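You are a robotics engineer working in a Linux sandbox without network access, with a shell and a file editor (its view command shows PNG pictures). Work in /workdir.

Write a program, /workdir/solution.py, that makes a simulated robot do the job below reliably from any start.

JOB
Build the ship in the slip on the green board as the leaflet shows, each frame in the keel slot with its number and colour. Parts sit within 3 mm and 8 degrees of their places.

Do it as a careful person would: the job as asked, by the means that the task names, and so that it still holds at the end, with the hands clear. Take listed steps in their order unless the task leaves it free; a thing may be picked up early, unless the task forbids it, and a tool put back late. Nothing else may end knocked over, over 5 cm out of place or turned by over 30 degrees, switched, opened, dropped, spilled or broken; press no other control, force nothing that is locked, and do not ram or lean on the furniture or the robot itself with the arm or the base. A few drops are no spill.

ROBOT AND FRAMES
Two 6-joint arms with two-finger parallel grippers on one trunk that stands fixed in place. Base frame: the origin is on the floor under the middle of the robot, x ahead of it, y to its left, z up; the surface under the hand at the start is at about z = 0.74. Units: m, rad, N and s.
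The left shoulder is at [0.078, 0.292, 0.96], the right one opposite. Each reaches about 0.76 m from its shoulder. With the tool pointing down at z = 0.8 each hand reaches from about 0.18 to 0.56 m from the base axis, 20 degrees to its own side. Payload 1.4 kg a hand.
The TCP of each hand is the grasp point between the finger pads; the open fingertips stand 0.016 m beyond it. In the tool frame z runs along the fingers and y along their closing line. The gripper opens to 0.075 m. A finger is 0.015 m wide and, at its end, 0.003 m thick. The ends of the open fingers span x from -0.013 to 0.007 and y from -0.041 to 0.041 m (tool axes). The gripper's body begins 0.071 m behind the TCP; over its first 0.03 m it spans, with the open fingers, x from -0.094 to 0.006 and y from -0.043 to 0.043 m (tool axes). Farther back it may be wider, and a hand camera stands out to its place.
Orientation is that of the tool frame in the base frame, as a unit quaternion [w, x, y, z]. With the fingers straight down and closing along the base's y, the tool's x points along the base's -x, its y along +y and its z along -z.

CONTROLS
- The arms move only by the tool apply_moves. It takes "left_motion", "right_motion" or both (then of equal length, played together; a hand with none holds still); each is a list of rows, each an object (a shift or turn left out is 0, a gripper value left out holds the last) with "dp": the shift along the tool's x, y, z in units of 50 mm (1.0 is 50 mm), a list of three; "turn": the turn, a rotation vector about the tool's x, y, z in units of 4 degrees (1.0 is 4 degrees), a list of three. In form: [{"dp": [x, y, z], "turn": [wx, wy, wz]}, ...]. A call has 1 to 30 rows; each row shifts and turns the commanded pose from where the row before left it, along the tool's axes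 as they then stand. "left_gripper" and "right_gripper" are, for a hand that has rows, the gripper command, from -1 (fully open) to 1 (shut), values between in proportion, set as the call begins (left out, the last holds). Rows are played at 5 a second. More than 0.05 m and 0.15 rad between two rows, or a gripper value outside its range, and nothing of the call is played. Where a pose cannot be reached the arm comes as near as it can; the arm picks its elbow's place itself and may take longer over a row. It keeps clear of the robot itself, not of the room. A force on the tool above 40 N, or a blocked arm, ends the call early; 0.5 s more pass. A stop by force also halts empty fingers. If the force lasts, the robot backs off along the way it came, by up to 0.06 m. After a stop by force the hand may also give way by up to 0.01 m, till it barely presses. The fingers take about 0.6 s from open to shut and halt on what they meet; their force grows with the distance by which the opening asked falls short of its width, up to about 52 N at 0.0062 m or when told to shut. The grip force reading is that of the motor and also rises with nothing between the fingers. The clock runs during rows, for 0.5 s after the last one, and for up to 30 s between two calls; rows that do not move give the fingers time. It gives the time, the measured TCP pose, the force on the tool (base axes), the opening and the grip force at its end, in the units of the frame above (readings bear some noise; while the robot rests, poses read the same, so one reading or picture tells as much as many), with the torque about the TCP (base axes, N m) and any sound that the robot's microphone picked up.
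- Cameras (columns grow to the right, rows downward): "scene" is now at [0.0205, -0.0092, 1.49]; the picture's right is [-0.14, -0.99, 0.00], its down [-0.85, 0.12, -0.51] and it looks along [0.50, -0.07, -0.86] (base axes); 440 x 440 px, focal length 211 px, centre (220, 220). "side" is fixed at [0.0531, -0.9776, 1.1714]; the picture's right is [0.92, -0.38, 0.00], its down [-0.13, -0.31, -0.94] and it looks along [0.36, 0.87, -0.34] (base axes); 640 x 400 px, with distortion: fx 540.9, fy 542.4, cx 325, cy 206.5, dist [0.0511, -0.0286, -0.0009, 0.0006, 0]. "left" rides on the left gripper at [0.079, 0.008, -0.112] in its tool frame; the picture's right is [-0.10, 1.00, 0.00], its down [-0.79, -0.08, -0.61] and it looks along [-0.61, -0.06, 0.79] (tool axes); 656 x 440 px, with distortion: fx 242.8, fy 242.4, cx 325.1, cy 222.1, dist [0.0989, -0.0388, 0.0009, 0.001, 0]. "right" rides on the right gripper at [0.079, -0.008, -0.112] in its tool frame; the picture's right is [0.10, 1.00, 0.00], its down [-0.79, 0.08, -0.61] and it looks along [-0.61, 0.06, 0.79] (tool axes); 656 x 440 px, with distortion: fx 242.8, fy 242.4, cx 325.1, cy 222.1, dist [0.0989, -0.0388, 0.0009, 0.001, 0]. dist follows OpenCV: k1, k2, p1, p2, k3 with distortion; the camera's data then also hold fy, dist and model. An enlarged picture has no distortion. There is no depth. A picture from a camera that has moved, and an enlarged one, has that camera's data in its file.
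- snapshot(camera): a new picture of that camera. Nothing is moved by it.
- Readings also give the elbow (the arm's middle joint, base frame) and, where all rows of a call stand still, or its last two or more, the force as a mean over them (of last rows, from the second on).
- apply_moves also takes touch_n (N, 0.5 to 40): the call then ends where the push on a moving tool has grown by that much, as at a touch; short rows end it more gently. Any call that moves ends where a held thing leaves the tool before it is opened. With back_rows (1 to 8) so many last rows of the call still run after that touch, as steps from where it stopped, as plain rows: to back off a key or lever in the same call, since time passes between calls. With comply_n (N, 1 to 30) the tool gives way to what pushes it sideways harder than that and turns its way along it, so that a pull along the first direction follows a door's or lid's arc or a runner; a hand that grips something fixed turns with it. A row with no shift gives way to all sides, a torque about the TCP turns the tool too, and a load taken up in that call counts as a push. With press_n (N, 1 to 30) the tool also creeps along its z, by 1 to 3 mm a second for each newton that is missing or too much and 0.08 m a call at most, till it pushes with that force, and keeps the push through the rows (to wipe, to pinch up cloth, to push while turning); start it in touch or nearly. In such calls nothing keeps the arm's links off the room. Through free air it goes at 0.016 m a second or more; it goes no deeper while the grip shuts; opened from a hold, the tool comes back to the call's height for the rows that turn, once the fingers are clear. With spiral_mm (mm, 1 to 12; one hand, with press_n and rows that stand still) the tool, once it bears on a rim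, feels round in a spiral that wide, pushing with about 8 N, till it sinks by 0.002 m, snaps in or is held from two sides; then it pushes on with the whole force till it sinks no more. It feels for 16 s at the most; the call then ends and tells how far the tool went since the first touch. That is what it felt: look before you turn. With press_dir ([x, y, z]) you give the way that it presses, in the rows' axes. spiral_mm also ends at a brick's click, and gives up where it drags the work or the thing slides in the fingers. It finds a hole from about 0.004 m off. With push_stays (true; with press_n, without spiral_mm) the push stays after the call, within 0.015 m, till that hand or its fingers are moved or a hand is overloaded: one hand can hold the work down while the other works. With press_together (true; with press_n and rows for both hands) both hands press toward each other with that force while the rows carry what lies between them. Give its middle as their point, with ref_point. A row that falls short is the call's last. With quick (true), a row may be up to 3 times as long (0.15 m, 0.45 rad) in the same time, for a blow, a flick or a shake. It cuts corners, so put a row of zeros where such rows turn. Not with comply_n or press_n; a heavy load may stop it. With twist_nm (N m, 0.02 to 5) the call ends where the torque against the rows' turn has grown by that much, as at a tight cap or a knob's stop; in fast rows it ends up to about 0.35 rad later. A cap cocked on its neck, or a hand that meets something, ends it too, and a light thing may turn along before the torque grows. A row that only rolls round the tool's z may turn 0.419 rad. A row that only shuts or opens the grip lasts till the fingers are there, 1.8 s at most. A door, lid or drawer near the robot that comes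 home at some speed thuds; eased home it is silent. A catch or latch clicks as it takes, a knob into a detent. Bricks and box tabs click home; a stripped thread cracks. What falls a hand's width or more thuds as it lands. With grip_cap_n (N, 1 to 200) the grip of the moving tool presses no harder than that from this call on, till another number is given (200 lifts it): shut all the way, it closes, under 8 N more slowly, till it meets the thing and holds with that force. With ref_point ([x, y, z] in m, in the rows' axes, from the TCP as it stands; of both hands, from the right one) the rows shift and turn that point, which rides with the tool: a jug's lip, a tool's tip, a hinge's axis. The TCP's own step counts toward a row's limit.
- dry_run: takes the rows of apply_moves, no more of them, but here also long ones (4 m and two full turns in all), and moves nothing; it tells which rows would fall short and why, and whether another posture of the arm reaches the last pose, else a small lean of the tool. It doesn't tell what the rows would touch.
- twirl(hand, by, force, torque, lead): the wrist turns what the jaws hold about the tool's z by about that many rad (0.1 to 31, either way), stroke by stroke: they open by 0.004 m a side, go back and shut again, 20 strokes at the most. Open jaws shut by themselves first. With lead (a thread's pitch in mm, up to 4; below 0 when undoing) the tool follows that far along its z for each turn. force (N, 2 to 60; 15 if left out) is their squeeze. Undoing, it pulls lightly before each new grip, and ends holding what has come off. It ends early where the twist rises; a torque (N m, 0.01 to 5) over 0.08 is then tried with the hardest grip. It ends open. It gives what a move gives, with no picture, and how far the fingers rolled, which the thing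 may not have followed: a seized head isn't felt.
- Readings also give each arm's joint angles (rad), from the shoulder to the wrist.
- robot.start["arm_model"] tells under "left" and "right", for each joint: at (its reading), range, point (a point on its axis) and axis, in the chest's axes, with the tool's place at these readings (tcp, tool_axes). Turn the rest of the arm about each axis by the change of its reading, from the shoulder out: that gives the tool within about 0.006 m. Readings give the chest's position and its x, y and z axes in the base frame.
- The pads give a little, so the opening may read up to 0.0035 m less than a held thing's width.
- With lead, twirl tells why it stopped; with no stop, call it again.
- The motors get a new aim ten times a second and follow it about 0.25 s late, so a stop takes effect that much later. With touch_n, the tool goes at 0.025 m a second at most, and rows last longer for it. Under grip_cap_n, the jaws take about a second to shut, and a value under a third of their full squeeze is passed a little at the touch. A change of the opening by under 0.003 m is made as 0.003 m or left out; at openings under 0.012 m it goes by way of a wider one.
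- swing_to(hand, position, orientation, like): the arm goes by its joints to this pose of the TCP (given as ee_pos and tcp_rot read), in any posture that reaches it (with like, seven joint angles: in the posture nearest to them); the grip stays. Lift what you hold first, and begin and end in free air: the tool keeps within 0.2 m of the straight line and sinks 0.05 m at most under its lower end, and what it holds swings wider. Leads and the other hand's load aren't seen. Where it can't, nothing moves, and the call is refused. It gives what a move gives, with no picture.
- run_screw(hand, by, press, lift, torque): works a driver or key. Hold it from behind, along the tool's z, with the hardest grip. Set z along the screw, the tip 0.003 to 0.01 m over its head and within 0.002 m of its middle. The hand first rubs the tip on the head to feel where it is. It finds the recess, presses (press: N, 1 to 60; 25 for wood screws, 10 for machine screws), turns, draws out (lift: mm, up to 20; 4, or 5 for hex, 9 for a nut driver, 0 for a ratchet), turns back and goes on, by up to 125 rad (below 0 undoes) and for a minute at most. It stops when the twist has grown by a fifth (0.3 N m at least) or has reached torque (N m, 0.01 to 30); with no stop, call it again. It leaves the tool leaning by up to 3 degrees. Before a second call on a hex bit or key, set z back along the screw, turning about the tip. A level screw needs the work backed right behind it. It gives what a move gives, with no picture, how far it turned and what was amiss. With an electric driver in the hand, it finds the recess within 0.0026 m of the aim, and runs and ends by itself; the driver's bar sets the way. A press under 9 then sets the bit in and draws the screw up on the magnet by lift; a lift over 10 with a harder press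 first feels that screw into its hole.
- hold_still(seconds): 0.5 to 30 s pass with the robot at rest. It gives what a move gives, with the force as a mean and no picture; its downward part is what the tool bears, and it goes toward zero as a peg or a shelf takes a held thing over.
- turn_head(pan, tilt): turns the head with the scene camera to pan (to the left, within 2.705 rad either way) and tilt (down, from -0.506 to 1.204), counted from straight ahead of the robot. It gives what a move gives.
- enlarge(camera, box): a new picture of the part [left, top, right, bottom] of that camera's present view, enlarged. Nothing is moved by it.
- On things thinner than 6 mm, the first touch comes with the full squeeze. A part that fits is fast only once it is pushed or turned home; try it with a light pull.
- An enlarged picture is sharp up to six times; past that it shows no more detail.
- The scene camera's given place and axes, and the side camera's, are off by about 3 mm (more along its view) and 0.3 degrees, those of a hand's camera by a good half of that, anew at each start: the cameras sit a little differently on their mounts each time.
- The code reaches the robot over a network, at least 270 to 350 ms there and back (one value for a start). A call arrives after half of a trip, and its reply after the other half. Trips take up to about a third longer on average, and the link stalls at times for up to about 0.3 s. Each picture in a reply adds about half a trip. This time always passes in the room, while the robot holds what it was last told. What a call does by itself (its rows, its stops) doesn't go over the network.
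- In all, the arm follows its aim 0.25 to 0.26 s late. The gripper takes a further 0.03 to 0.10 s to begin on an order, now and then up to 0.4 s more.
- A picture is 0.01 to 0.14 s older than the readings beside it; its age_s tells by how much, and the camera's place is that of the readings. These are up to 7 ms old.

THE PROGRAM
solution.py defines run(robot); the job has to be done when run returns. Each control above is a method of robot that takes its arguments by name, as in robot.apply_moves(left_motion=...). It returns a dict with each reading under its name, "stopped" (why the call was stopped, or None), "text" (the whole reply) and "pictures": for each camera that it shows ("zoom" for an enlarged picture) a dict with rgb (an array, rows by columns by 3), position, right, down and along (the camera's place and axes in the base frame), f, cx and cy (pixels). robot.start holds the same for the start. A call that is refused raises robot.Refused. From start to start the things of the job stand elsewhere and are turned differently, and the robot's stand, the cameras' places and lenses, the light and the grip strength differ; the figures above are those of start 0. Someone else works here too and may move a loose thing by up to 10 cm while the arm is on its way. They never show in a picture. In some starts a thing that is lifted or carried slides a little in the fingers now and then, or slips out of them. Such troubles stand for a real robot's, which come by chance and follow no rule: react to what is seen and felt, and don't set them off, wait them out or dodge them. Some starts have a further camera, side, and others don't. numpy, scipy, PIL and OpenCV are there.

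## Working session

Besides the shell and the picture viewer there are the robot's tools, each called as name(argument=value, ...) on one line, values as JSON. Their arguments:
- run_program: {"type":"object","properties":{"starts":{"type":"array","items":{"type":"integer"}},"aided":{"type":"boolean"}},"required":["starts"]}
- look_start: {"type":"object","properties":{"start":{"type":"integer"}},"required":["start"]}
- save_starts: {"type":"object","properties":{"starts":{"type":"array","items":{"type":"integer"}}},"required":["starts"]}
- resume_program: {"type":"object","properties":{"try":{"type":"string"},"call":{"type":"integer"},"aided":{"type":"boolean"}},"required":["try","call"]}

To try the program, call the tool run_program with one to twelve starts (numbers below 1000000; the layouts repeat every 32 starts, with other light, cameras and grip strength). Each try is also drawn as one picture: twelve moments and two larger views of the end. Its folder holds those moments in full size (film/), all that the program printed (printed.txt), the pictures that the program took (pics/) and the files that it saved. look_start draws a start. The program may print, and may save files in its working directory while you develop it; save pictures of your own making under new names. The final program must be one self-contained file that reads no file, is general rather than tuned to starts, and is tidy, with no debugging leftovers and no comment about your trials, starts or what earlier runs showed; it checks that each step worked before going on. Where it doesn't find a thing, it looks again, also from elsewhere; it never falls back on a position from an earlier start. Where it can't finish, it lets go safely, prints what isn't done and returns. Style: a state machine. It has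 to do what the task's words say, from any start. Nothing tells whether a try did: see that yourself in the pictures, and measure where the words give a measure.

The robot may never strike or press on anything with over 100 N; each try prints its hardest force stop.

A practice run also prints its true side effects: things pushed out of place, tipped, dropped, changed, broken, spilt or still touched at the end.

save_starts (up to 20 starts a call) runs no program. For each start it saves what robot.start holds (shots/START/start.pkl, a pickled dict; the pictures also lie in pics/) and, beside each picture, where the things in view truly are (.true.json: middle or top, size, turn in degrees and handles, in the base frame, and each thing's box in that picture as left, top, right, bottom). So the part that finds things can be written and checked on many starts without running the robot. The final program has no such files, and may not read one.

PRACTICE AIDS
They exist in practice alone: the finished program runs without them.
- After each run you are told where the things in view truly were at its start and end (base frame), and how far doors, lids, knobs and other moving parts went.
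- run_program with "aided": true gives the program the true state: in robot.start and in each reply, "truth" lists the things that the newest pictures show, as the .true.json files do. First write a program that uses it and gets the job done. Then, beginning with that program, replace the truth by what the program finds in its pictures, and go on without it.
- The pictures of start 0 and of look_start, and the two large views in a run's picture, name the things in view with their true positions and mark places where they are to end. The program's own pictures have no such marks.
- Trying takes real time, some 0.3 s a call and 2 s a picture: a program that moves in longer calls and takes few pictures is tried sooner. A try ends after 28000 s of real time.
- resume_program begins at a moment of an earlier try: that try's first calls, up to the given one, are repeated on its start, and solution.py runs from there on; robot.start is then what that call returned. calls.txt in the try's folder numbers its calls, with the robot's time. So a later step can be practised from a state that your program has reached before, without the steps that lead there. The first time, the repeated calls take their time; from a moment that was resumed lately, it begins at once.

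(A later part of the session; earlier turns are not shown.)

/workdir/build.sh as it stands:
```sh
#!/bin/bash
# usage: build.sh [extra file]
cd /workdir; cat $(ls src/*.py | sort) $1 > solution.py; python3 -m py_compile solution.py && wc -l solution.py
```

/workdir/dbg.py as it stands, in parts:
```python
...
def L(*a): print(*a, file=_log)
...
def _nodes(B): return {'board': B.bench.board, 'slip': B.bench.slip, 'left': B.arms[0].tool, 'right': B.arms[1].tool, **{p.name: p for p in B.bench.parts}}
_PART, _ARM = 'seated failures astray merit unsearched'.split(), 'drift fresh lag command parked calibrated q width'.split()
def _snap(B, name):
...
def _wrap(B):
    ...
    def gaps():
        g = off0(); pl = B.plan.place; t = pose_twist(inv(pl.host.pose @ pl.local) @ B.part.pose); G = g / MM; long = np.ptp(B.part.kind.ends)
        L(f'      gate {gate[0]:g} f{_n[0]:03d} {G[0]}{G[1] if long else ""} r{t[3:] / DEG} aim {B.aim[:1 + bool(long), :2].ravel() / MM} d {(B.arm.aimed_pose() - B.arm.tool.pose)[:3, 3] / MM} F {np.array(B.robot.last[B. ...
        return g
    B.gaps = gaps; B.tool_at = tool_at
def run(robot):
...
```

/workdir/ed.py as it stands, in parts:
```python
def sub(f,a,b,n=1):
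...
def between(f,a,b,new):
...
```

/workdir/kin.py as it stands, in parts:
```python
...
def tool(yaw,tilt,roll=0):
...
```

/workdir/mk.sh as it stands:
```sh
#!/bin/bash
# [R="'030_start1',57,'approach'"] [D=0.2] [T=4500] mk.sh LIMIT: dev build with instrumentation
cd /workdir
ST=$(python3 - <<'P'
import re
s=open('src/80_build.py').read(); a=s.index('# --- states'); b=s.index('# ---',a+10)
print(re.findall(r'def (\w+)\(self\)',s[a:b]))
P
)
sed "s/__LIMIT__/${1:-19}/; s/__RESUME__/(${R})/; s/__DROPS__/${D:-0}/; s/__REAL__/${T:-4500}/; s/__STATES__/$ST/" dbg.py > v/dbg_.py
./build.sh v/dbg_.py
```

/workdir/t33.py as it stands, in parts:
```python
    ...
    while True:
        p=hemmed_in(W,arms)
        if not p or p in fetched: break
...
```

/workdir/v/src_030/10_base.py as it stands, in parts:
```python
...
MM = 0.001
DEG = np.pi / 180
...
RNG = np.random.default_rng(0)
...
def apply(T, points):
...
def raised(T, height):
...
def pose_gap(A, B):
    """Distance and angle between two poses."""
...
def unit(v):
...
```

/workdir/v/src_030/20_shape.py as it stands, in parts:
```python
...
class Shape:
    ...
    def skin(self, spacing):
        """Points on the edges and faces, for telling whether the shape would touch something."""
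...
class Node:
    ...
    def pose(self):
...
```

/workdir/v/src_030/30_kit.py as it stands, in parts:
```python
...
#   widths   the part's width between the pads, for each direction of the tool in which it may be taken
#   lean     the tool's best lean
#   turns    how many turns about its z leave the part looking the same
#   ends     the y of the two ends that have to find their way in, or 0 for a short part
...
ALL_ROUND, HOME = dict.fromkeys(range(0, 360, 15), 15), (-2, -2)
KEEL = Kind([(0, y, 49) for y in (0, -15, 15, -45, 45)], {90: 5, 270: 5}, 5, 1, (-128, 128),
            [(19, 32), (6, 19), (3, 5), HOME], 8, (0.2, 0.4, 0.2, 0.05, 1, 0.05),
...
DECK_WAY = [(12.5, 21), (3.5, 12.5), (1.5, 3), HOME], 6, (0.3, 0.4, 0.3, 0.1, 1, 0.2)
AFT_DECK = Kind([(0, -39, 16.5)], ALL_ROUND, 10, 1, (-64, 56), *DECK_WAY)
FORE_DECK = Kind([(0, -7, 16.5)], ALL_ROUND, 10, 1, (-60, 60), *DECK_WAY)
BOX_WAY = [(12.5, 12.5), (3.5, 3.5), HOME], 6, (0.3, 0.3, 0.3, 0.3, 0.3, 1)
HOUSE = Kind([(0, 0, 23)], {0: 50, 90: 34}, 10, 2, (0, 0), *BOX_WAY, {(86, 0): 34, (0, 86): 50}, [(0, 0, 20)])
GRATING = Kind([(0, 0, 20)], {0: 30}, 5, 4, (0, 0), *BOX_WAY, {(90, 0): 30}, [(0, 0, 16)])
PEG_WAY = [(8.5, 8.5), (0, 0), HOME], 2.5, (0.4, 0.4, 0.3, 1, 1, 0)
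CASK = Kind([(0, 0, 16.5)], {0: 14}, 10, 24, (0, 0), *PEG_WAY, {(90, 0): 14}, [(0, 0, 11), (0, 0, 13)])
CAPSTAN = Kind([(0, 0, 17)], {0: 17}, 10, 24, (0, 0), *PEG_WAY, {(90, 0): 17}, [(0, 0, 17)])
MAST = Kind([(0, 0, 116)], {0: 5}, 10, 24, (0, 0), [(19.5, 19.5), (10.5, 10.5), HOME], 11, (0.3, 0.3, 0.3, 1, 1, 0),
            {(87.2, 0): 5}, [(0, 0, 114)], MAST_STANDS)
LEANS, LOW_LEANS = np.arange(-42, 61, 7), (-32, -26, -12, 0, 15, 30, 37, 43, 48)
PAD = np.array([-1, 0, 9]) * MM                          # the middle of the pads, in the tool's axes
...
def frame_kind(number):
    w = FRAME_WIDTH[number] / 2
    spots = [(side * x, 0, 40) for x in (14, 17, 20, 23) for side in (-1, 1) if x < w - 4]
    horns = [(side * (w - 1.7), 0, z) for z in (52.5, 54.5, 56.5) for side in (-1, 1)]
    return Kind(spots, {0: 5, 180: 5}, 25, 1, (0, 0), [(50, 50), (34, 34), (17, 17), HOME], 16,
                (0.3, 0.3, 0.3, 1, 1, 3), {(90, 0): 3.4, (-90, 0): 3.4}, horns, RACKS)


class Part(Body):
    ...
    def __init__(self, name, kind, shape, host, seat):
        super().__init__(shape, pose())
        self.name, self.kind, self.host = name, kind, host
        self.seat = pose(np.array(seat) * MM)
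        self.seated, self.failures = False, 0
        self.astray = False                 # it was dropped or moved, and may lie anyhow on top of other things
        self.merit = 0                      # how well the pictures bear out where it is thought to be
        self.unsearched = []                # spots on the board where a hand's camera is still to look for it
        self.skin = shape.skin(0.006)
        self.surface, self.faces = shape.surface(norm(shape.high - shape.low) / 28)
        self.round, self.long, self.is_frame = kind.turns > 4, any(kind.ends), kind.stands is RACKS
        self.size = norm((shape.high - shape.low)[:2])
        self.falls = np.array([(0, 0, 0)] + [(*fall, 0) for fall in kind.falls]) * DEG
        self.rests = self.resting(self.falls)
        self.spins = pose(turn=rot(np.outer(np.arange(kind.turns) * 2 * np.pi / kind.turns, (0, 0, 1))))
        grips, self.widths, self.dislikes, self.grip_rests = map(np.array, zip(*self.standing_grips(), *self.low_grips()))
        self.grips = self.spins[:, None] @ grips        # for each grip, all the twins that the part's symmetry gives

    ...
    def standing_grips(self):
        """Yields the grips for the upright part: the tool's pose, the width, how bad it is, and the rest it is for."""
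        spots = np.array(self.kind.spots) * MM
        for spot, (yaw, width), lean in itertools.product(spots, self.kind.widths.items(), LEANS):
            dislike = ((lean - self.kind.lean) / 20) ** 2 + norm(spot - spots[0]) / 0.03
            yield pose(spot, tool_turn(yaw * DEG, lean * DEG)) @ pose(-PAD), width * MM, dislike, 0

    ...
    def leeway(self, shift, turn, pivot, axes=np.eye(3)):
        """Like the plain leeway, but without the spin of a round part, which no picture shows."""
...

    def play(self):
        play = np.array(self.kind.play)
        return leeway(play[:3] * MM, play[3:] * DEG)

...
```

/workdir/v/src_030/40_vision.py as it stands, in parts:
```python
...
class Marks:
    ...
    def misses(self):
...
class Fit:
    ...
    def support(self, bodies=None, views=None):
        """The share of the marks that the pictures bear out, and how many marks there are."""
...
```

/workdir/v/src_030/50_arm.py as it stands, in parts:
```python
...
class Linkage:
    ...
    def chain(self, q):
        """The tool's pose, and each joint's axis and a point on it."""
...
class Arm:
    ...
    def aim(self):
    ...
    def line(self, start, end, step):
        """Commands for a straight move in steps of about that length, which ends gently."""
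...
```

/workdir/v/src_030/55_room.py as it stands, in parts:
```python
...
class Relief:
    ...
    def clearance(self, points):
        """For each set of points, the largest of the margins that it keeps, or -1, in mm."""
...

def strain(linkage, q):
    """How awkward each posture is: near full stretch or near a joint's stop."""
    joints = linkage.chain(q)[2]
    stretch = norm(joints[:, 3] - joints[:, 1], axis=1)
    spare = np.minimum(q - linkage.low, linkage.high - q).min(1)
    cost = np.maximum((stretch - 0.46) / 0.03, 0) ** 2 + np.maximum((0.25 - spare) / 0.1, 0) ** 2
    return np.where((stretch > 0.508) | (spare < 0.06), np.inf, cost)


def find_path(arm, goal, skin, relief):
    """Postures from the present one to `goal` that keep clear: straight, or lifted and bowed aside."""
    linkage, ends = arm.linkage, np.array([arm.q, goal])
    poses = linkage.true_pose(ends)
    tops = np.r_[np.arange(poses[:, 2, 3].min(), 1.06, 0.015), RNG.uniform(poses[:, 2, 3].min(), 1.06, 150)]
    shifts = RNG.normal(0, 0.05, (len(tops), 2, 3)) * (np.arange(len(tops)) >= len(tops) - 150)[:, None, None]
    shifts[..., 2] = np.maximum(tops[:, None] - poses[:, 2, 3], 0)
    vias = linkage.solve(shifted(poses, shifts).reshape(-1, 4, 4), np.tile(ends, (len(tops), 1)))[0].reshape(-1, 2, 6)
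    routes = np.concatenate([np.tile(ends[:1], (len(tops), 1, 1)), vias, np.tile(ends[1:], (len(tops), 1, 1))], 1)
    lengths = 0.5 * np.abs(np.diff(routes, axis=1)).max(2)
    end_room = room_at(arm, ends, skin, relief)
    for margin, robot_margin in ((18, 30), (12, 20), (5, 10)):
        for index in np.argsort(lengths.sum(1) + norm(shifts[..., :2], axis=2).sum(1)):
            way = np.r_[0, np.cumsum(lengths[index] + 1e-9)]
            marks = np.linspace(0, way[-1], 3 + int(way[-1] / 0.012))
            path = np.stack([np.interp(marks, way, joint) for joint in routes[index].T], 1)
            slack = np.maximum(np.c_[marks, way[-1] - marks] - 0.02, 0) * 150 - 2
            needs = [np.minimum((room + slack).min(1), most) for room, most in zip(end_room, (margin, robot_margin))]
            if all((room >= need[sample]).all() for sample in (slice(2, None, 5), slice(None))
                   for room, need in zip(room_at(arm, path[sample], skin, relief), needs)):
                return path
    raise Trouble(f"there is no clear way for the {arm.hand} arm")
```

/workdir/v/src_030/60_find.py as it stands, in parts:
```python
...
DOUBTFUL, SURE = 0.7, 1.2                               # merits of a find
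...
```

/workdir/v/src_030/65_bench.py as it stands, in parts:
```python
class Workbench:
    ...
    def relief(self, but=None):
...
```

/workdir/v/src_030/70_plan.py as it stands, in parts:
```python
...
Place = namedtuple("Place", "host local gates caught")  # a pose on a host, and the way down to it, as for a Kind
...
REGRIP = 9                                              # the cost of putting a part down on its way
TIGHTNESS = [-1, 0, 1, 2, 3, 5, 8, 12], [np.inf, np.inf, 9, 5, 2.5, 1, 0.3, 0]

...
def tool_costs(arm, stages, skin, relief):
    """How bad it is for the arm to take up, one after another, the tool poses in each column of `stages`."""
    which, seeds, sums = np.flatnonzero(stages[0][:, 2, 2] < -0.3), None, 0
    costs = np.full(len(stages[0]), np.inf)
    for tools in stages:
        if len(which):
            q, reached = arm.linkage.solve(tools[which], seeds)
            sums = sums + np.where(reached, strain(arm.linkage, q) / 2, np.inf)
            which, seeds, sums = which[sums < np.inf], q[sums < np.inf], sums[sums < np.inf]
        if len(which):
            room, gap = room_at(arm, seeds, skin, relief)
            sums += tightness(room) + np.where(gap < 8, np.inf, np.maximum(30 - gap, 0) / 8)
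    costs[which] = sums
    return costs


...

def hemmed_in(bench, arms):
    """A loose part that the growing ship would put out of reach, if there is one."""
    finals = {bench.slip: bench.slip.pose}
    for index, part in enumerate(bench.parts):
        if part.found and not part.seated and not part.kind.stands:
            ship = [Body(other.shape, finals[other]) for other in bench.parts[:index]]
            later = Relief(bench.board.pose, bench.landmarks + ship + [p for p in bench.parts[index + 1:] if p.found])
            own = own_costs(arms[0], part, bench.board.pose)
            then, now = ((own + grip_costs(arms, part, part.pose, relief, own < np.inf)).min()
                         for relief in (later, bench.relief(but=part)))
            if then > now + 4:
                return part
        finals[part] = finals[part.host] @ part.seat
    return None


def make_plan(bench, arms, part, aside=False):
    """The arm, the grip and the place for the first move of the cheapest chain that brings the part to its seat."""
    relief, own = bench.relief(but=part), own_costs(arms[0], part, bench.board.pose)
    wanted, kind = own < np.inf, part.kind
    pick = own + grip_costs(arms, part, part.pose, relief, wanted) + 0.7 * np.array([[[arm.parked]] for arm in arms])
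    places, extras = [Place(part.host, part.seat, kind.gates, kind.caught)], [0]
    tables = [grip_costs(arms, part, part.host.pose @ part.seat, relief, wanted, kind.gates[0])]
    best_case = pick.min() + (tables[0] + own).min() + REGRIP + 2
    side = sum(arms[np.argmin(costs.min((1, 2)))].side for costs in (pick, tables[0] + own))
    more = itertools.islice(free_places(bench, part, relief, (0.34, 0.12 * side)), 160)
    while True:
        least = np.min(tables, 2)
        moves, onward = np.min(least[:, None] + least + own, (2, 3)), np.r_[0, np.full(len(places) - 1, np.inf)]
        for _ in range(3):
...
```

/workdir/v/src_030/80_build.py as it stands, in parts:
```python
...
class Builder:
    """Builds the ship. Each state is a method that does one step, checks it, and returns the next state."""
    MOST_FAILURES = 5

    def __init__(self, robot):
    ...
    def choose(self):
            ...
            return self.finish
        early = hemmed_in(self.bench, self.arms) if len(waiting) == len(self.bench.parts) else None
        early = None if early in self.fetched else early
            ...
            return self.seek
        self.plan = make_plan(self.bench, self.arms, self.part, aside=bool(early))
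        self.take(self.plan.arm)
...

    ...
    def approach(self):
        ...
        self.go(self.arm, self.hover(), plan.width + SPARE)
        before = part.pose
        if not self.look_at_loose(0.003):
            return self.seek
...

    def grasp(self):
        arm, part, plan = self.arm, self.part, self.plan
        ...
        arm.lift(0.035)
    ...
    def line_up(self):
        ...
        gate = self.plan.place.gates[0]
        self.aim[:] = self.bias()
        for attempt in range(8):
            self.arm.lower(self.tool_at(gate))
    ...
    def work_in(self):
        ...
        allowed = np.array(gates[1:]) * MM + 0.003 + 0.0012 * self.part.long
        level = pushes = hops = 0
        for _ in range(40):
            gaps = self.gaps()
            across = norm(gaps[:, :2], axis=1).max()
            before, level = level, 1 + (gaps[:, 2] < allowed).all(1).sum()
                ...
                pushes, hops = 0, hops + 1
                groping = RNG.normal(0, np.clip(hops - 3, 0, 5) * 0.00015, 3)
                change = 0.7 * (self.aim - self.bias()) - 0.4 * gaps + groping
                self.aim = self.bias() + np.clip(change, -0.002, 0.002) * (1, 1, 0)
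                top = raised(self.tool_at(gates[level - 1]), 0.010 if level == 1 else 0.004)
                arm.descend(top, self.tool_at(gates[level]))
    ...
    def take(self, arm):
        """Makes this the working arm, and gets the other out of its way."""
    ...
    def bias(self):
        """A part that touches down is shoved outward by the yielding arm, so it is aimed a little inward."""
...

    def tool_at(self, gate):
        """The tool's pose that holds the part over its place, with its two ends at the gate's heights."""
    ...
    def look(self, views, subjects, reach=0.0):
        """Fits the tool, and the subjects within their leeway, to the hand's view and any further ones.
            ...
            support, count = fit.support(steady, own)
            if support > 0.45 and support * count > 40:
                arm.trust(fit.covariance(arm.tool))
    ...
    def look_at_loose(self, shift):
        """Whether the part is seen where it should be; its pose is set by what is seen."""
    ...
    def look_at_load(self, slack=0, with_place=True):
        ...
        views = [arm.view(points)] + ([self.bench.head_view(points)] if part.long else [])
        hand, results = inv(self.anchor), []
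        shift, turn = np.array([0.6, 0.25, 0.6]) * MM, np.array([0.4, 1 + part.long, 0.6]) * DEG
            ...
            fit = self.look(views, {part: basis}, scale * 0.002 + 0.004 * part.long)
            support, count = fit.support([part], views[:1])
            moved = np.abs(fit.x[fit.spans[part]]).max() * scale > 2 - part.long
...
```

```bash
cd /workdir && cat > v/e1.py <<'EOF'
from ed import *
# --- kit: lean tolerance, more reach for lying casks
sub('30_kit.py', "#   lean     the tool's best lean\n", "#   lean     the tool's best lean, and how far from it the part is still handled well\n")
sub('30_kit.py', "{90: 5, 270: 5}, 5, 1, (-128, 128),", "{90: 5, 270: 5}, (5, 20), 1, (-128, 128),")
sub('30_kit.py', "ALL_ROUND, 10, 1, (-64, 56)", "ALL_ROUND, (10, 13), 1, (-64, 56)")
sub('30_kit.py', "ALL_ROUND, 10, 1, (-60, 60)", "ALL_ROUND, (10, 13), 1, (-60, 60)")
sub('30_kit.py', "{0: 50, 90: 34}, 10, 2,", "{0: 50, 90: 34}, (10, 20), 2,")
sub('30_kit.py', "{0: 30}, 5, 4,", "{0: 30}, (5, 20), 4,")
sub('30_kit.py', "{0: 14}, 10, 24, (0, 0), *PEG_WAY, {(90, 0): 14}, [(0, 0, 11), (0, 0, 13)])", "{0: 14}, (10, 20), 24, (0, 0), *PEG_WAY, {(90, 0): 14}, [(0, 0, z) for z in (11, 13, 15)])")
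sub('30_kit.py', "{0: 17}, 10, 24,", "{0: 17}, (10, 20), 24,")
sub('30_kit.py', "{0: 5}, 10, 24,", "{0: 5}, (10, 20), 24,")
sub('30_kit.py', "{0: 5, 180: 5}, 25, 1,", "{0: 5, 180: 5}, (25, 20), 1,")
sub('30_kit.py', "(-32, -26, -12, 0, 15, 30, 37, 43, 48)", "(-32, -26, -12, 0, 15, 30, 34, 37, 40, 43, 48)")
sub('30_kit.py', """        spots = np.array(self.kind.spots) * MM
""", """        spots, (best, range_) = np.array(self.kind.spots) * MM, self.kind.lean
""")
sub('30_kit.py', "dislike = ((lean - self.kind.lean) / 20) ** 2 + norm(spot - spots[0]) / 0.03", "dislike = ((lean - best) / range_) ** 2 + 3 * (lean > 52) + norm(spot - spots[0]) / 0.03")
sub('30_kit.py', """        self.skin = shape.skin(0.006)
""", """        self.tried = []                     # poses of the tool in which it has been reached for
        self.skin = shape.skin(0.006)
""")
# --- room
between('55_room.py', 'def strain(', 'def find_path(', '''def strain(linkage, q):
    """How awkward each posture is: near full stretch, near a joint's stop, or with two wrist axes nearly in line."""
    joints = linkage.chain(q)[2]
    stretch = norm(joints[:, 3] - joints[:, 1], axis=1)
    spare = np.minimum(q - linkage.low, linkage.high - q).min(1)
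    excess = [(stretch - 0.46) / 0.03, (stretch - 0.502) / 0.004, (0.25 - spare) / 0.1, (0.8 - np.sin(q[:, 4])) / 0.1]
    return np.where((stretch > 0.513) | (spare < 0.06), np.inf, np.sum(np.maximum(excess, 0) ** 2, 0))


''')
# --- plan
sub('70_plan.py', """    costs[which] = sums
    return costs
""", """    sight = np.linspace(PAD, arm.camera.local[:3, 3], 40)[4:]
    costs[which] = sums + BLIND * (relief.clearance(apply(stages[0][which], sight)) < 0)
    return costs
""")
sub('70_plan.py', """TIGHTNESS =""", """BLIND = 20                                              # the cost of something between the camera and the pads
TIGHTNESS =""")
sub('70_plan.py', """    places, extras = [Place(part.host""", """    for T in part.tried:
        shift, turn = pose_gap(T, part.pose @ part.grips.reshape(-1, 4, 4))
        pick += 6 * np.exp(-(shift / 0.03) ** 2 - (turn / 0.5) ** 2).reshape(pick.shape[1:])
    places, extras = [Place(part.host""")
# --- builder
sub('80_build.py', "MOST_FAILURES = 5", "MOST_FAILURES = 7")
between('80_build.py', "        early = hemmed_in(", "        self.plan = make_plan(", '''        untouched = len(waiting) == len(self.bench.parts)
        for part in waiting if untouched else waiting[:1]:
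            if part.merit < SURE and part.unsearched:
                self.part = part
                return self.comb
        early = hemmed_in(self.bench, self.arms, self.fetched) if untouched else None
        self.part = early or waiting[0]
        if not self.part.found:
            return self.seek
''')
sub('70_plan.py', '''def hemmed_in(bench, arms):
    """A loose part that the growing ship would put out of reach, if there is one."""''', '''def hemmed_in(bench, arms, fetched):
    """A loose part, not among those fetched already, that the growing ship would put out of reach or sight."""''')
sub('70_plan.py', "if part.found and not part.seated and not part.kind.stands:", "if part.found and not part.kind.stands and part not in fetched and part.failures < 3:")
between('80_build.py', "        before = part.pose\n        if not self.look_at_loose(0.003)", "    def grasp(", '''        before, seen = part.pose, self.look_at_loose(0.003)
        if seen:
            part.merit = max(part.merit, SURE)
            if pose_gap(before, part.pose)[0] > 0.008:
                return self.choose
        part.tried.append(part.pose @ plan.grip)
        return self.grasp if seen else self.seek

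''')
sub('80_build.py', "if support > 0.45 and support * count > 40:", "if support > (0.3 if wide else 0.45) and support * count > 40:")
sub('../dbg.py', "'seated failures astray merit unsearched'", "'seated failures astray merit unsearched tried'")
sub('../t33.py', "hemmed_in(W,arms)", "hemmed_in(W,arms,fetched)")
EOF
cat ed.py; python3 v/e1.py && grep -n "range_\|lean\[" src/*.py
```

```text
def sub(f,a,b,n=1):
    s=open('/workdir/src/'+f).read(); assert s.count(a)>=1,(f,a)
    if n==1: assert s.count(a)==1,(f,a,s.count(a))
    open('/workdir/src/'+f,'w').write(s.replace(a,b))
def between(f,a,b,new):
    s=open('/workdir/src/'+f).read(); i=s.index(a); j=s.index(b,i) if b else len(s)
    open('/workdir/src/'+f,'w').write(s[:i]+new+s[j:])
src/30_kit.py:233:        spots, (best, range_) = np.array(self.kind.spots) * MM, self.kind.lean
src/30_kit.py:235:            dislike = ((lean - best) / range_) ** 2 + 3 * (lean > 52) + norm(spot - spots[0]) / 0.03
```

```bash
cd /workdir && cat > v/e2.py <<'EOF'
from ed import *
sub('30_kit.py', "(best, range_)", "(best, span)")
sub('30_kit.py', "((lean - best) / range_)", "((lean - best) / span)")
sub('30_kit.py', """    def play(self):
""", '''    def slippage(self, scale):
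        """How the held part may have moved between the pads.

        A frame that is held by its faces shows only its edge, which tells little: it is just let sink and swivel.
        """
        hand = inv(self.local)
        shift, turn = np.array([0.6, 0.25, 0.6]) * MM * scale, np.array([0.4, 1 + self.long, 0.6]) * DEG * scale
        if self.is_frame and abs(hand[1, 1]) > 0.9:
            shift, turn = shift * 0.7 / scale, turn / (scale ** 0.7, 1, scale ** 0.7)
        sinking = np.r_[0.0005 * (scale - 1) * self.pose[2, :3], 0, 0, 0]
        return np.c_[self.leeway(shift, turn, apply(hand, PAD), hand[:3, :3]), sinking]

    def play(self):
''')
between('80_build.py', "        hand, results = inv(self.anchor), []", "            support, count = fit.support([part], views[:1])", '''        results = []
        for scale in (1 + slack, 8):
            part.local = self.anchor
            fit = self.look(views, {part: part.slippage(scale)}, scale * 0.002 + 0.004 * part.long)
''')
sub('80_build.py', "self.aim[:] = self.bias()\n", "self.aim[:] = self.bias() + self.groping(0)\n")
sub('80_build.py', """        level = pushes = hops = 0
        for _ in range(40):
            gaps = self.gaps()
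""", """        level = pushes = hops = trim = 0
        offset = self.groping(0)
        for _ in range(40):
            gaps = self.gaps() - offset
""")
between('80_build.py', "                groping = RNG.normal(", "                top = raised(", '''                in_slot = self.part.is_frame and level > 1
                trim = np.clip(0.7 * trim - 0.4 * gaps, -0.002, 0.002) * (1, not in_slot, 0)
                offset = self.groping(hops)
                self.aim = self.bias() + offset + trim
''')
sub('80_build.py', '''    def tool_at(self, gate):''', '''    def groping(self, misses):
        """Where to try for the way in after so many misses. A frame tends to look nearer to the camera than it is."""
        if not self.part.is_frame:
            return RNG.normal(0, np.clip(misses - 3, 0, 5) * 0.00017, 3) * (1, 1, 0)
        to_camera = (inv(self.plan.place.host.pose) @ self.arm.tool.pose)[:3, 0] * (1, 1, 0)
        return unit(to_camera) * MM * np.take([0.7, 0.7, 1.5, 2.3, 0.7, 3.2, -0.5, 2.3, 4.2, -1.7], misses, mode="wrap")

    def tool_at(self, gate):''')
sub('../dbg.py', "L(f'      gate {gate[0]:g}", "if gate[1:] != [_n[0]]: L(f'      gate {gate[0]:g}")
sub('../dbg.py', "        return g\n    B.gaps", "        gate[1:] = [_n[0]]\n        return g\n    B.gaps")
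EOF
python3 v/e2.py && ./mk.sh 19 && ls v/surv*.pkl | tr '\n' ' ' && (python3 t33.py 0 2 4 6 8 10 12 14 > v/t33a.txt & python3 t33.py 1 3 5 7 9 11 13 15 > v/t33b.txt; wait; cat v/t33a.txt v/t33b.txt)
```

```text
2192 solution.py
v/surv0.pkl v/surv1.pkl v/surv10.pkl v/surv11.pkl v/surv12.pkl v/surv13.pkl v/surv14.pkl v/surv15.pkl v/surv2.pkl v/surv3.pkl v/surv4.pkl v/surv5.pkl v/surv6.pkl v/surv7.pkl v/surv8.pkl v/surv9.pkl 0 6s 2s keel:R1/7 f1:L2/28 f2:L2/28 f3:L2/28 f4:L2/35 f5:L3/35 f6:L3/42 f7:L8/49 f8:L10/56 f9:R4/49 aft deck:R15/42 fore deck:R2/7 deckhouse:R3/21 grating:R4/7 far cask:R5/21 near cask:L5/28 capstan:R3/-0 aft mast:R2/28 fore mast:R2/21
2 65s [early far cask R19/35 to [ 0.35 -0.2   0.74] [0. 0. 1.]] [early near cask R37/-53 to [ 0.33 -0.34  0.75] [-0.    0.31  0.95]] 59s keel:R2/21 f1:L2/35 f2:L2/35 f3:L2/35 f4:L2/35 f5:L3/42 f6:L4/49 f7:L8/49 f8:L14/28>>R4/42 f9:R9/56 aft deck:R8/28 fore deck:R3/14 deckhouse:L6/35 grating:R4/-7 far cask:R5/28 near cask:R4/21 capstan:R4/-0 aft mast:R3/35 fore mast:R2/28
4 7s 2s keel:R1/7 f1:L2/28 f2:L2/28 f3:R2/28 f4:L3/42 f5:L7/42 f6:R4/49 f7:R4/35 f8:L12/28>>R2/28 f9:R3/42 aft deck:R20/28>R2/7 fore deck:R2/7 deckhouse:R3/21 grating:R4/7 far cask:R5/14 near cask:R4/7 capstan:R3/-0 aft mast:R2/21 fore mast:R2/21
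6 17s [early near cask R25/21 to [ 0.31 -0.27  0.74] [0. 0. 1.]] 13s keel:R2/14 f1:L2/28 f2:L2/28 f3:L2/28 f4:L2/28 f5:L2/28 f6:L2/35 f7:L4/35 f8:L3/42 f9:L5/49 aft deck:R11/35 fore deck:R2/7 deckhouse:L3/21 grating:R4/7 far cask:L6/35 near cask:R4/14 capstan:R3/-0 aft mast:R3/28 fore mast:R2/21
8 7s 2s keel:R1/7 f1:L4/21 f2:L2/28 f3:R4/21 f4:L2/35 f5:L15/7>>R4/21 f6:R3/42 f7:R6/28 f8:L13/28>>R3/42 f9:R3/35 aft deck:R3/7 fore deck:R2/7 deckhouse:R7/-21 grating:R4/7 far cask:R4/-0 near cask:L5/28 capstan:R5/14 aft mast:R1/14 fore mast:R1/14
10 7s [early near cask L18/7 to [ 0.37 -0.04  0.74] [0. 0. 1.]] 3s keel:L2/21 f1:L2/28 f2:L2/28 f3:L2/28 f4:L2/28 f5:L2/28 f6:L2/28 f7:L2/28 f8:L2/35 f9:L3/42 aft deck:R9/28 fore deck:R2/14 deckhouse:L9/49 grating:R7/21 far cask:L4/21 near cask:L3/14 capstan:R7/28 aft mast:R3/35 fore mast:R2/28
12 7s 2s keel:R1/7 f1:L4/21 f2:L2/28 f3:R4/21 f4:L2/35 f5:L15/7>>R4/21 f6:R3/42 f7:R6/28 f8:L13/28>>R3/42 f9:R3/35 aft deck:R2/14 fore deck:R2/7 deckhouse:R2/7 grating:R8/-28 far cask:R3/7 near cask:R6/21 capstan:R4/-0 aft mast:R1/14 fore mast:R1/14
14 19s [early near cask L22/42 to [0.34 0.08 0.74] [0. 0. 1.]] 3s keel:L4/28 f1:L2/35 f2:L2/28 f3:L2/28 f4:L2/28 f5:L2/28 f6:L2/35 f7:L2/35 f8:L3/42 f9:L4/49 aft deck:R22/28>R7/28 fore deck:R4/14 deckhouse:L3/21 grating:R8/-21 far cask:L5/28 near cask:L4/21 capstan:R4/21 aft mast:R4/42 fore mast:R3/35
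1 7s 2s keel:R3/28 f1:L2/35 f2:L2/28 f3:L2/28 f4:L2/35 f5:L2/35 f6:L3/42 f7:L3/49 f8:L4/49 f9:L10/56 aft deck:R21/49 fore deck:R2/14 deckhouse:R6/42 grating:R5/-14 far cask:R6/35 near cask:R5/21 capstan:R3/-0 aft mast:R3/35 fore mast:R3/28
3 10s 2s keel:R3/21 f1:L2/35 f2:L2/35 f3:L2/35 f4:L3/35 f5:L3/42 f6:L4/49 f7:L9/56 f8:L14/28>>R4/42 f9:R9/56 aft deck:R20/28>R5/21 fore deck:R2/14 deckhouse:R5/35 grating:R4/-7 far cask:R6/28 near cask:L11/42 capstan:R4/-0 aft mast:R3/35 fore mast:R3/28
5 7s 2s keel:R1/7 f1:L2/28 f2:L2/35 f3:R2/28 f4:L3/42 f5:L8/42 f6:R4/49 f7:R4/35 f8:L12/28>>R2/28 f9:R3/42 aft deck:R19/35>R2/7 fore deck:R2/7 deckhouse:R3/14 grating:R4/7 far cask:R6/35 near cask:L6/35 capstan:R4/-0 aft mast:R2/21 fore mast:R2/21
7 10s [early capstan R18/-21 to [ 0.3  -0.2   0.74] [0. 0. 1.]] 4s keel:R3/7 f1:L4/7 f2:L2/28 f3:L4/7 f4:L2/28 f5:L9/14 f6:L2/28 f7:L15/7>>L3/28 f8:L6/42 f9:R3/28 aft deck:R2/7 fore deck:R2/7 deckhouse:FAIL grating:R7/-28 far cask:R3/7 near cask:L3/14 capstan:R6/-7 aft mast:R1/14 fore mast:R1/7
9 7s 2s keel:R1/7 f1:L5/21 f2:L2/35 f3:R3/14 f4:L4/42 f5:L15/7>>R4/21 f6:R2/28 f7:R4/21 f8:R4/49 f9:R2/28 aft deck:R8/-14 fore deck:R2/7 deckhouse:R6/-0 grating:R4/7 far cask:R4/7 near cask:R4/7 capstan:R4/-0 aft mast:R1/14 fore mast:R1/14
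11 12s [early near cask R22/42 to [ 0.34 -0.2   0.74] [0. 0. 1.]] 3s keel:R2/21 f1:L2/35 f2:L2/35 f3:L2/35 f4:L2/35 f5:L3/42 f6:L4/49 f7:L7/49 f8:L14/28>>R4/42 f9:L15/28>>R5/42 aft deck:R21/28>R6/21 fore deck:R2/14 deckhouse:R6/35 grating:R4/-7 far cask:R6/28 near cask:R5/14 capstan:R4/-0 aft mast:R3/35 fore mast:R2/28
13 6s 2s keel:R3/28 f1:L2/35 f2:L2/28 f3:L2/28 f4:L2/35 f5:L2/35 f6:L3/42 f7:L3/49 f8:L4/49 f9:L10/56 aft deck:R20/28>R5/28 fore deck:R3/14 deckhouse:R9/42 grating:R6/-14 far cask:R6/35 near cask:L5/28 capstan:R4/-0 aft mast:R4/35 fore mast:R3/28
15 6s 2s keel:R1/7 f1:L2/28 f2:L2/28 f3:L2/28 f4:L2/35 f5:L3/28 f6:L3/42 f7:L9/42 f8:L9/49 f9:R5/49 aft deck:R7/28 fore deck:R2/7 deckhouse:R4/21 grating:R5/-7 far cask:R5/14 near cask:R4/7 capstan:R3/-0 aft mast:R2/28 fore mast:R2/21
```

```bash
cd /workdir && cp -r src v/src_031 && ./mk.sh 19
```

```text
2192 solution.py
```

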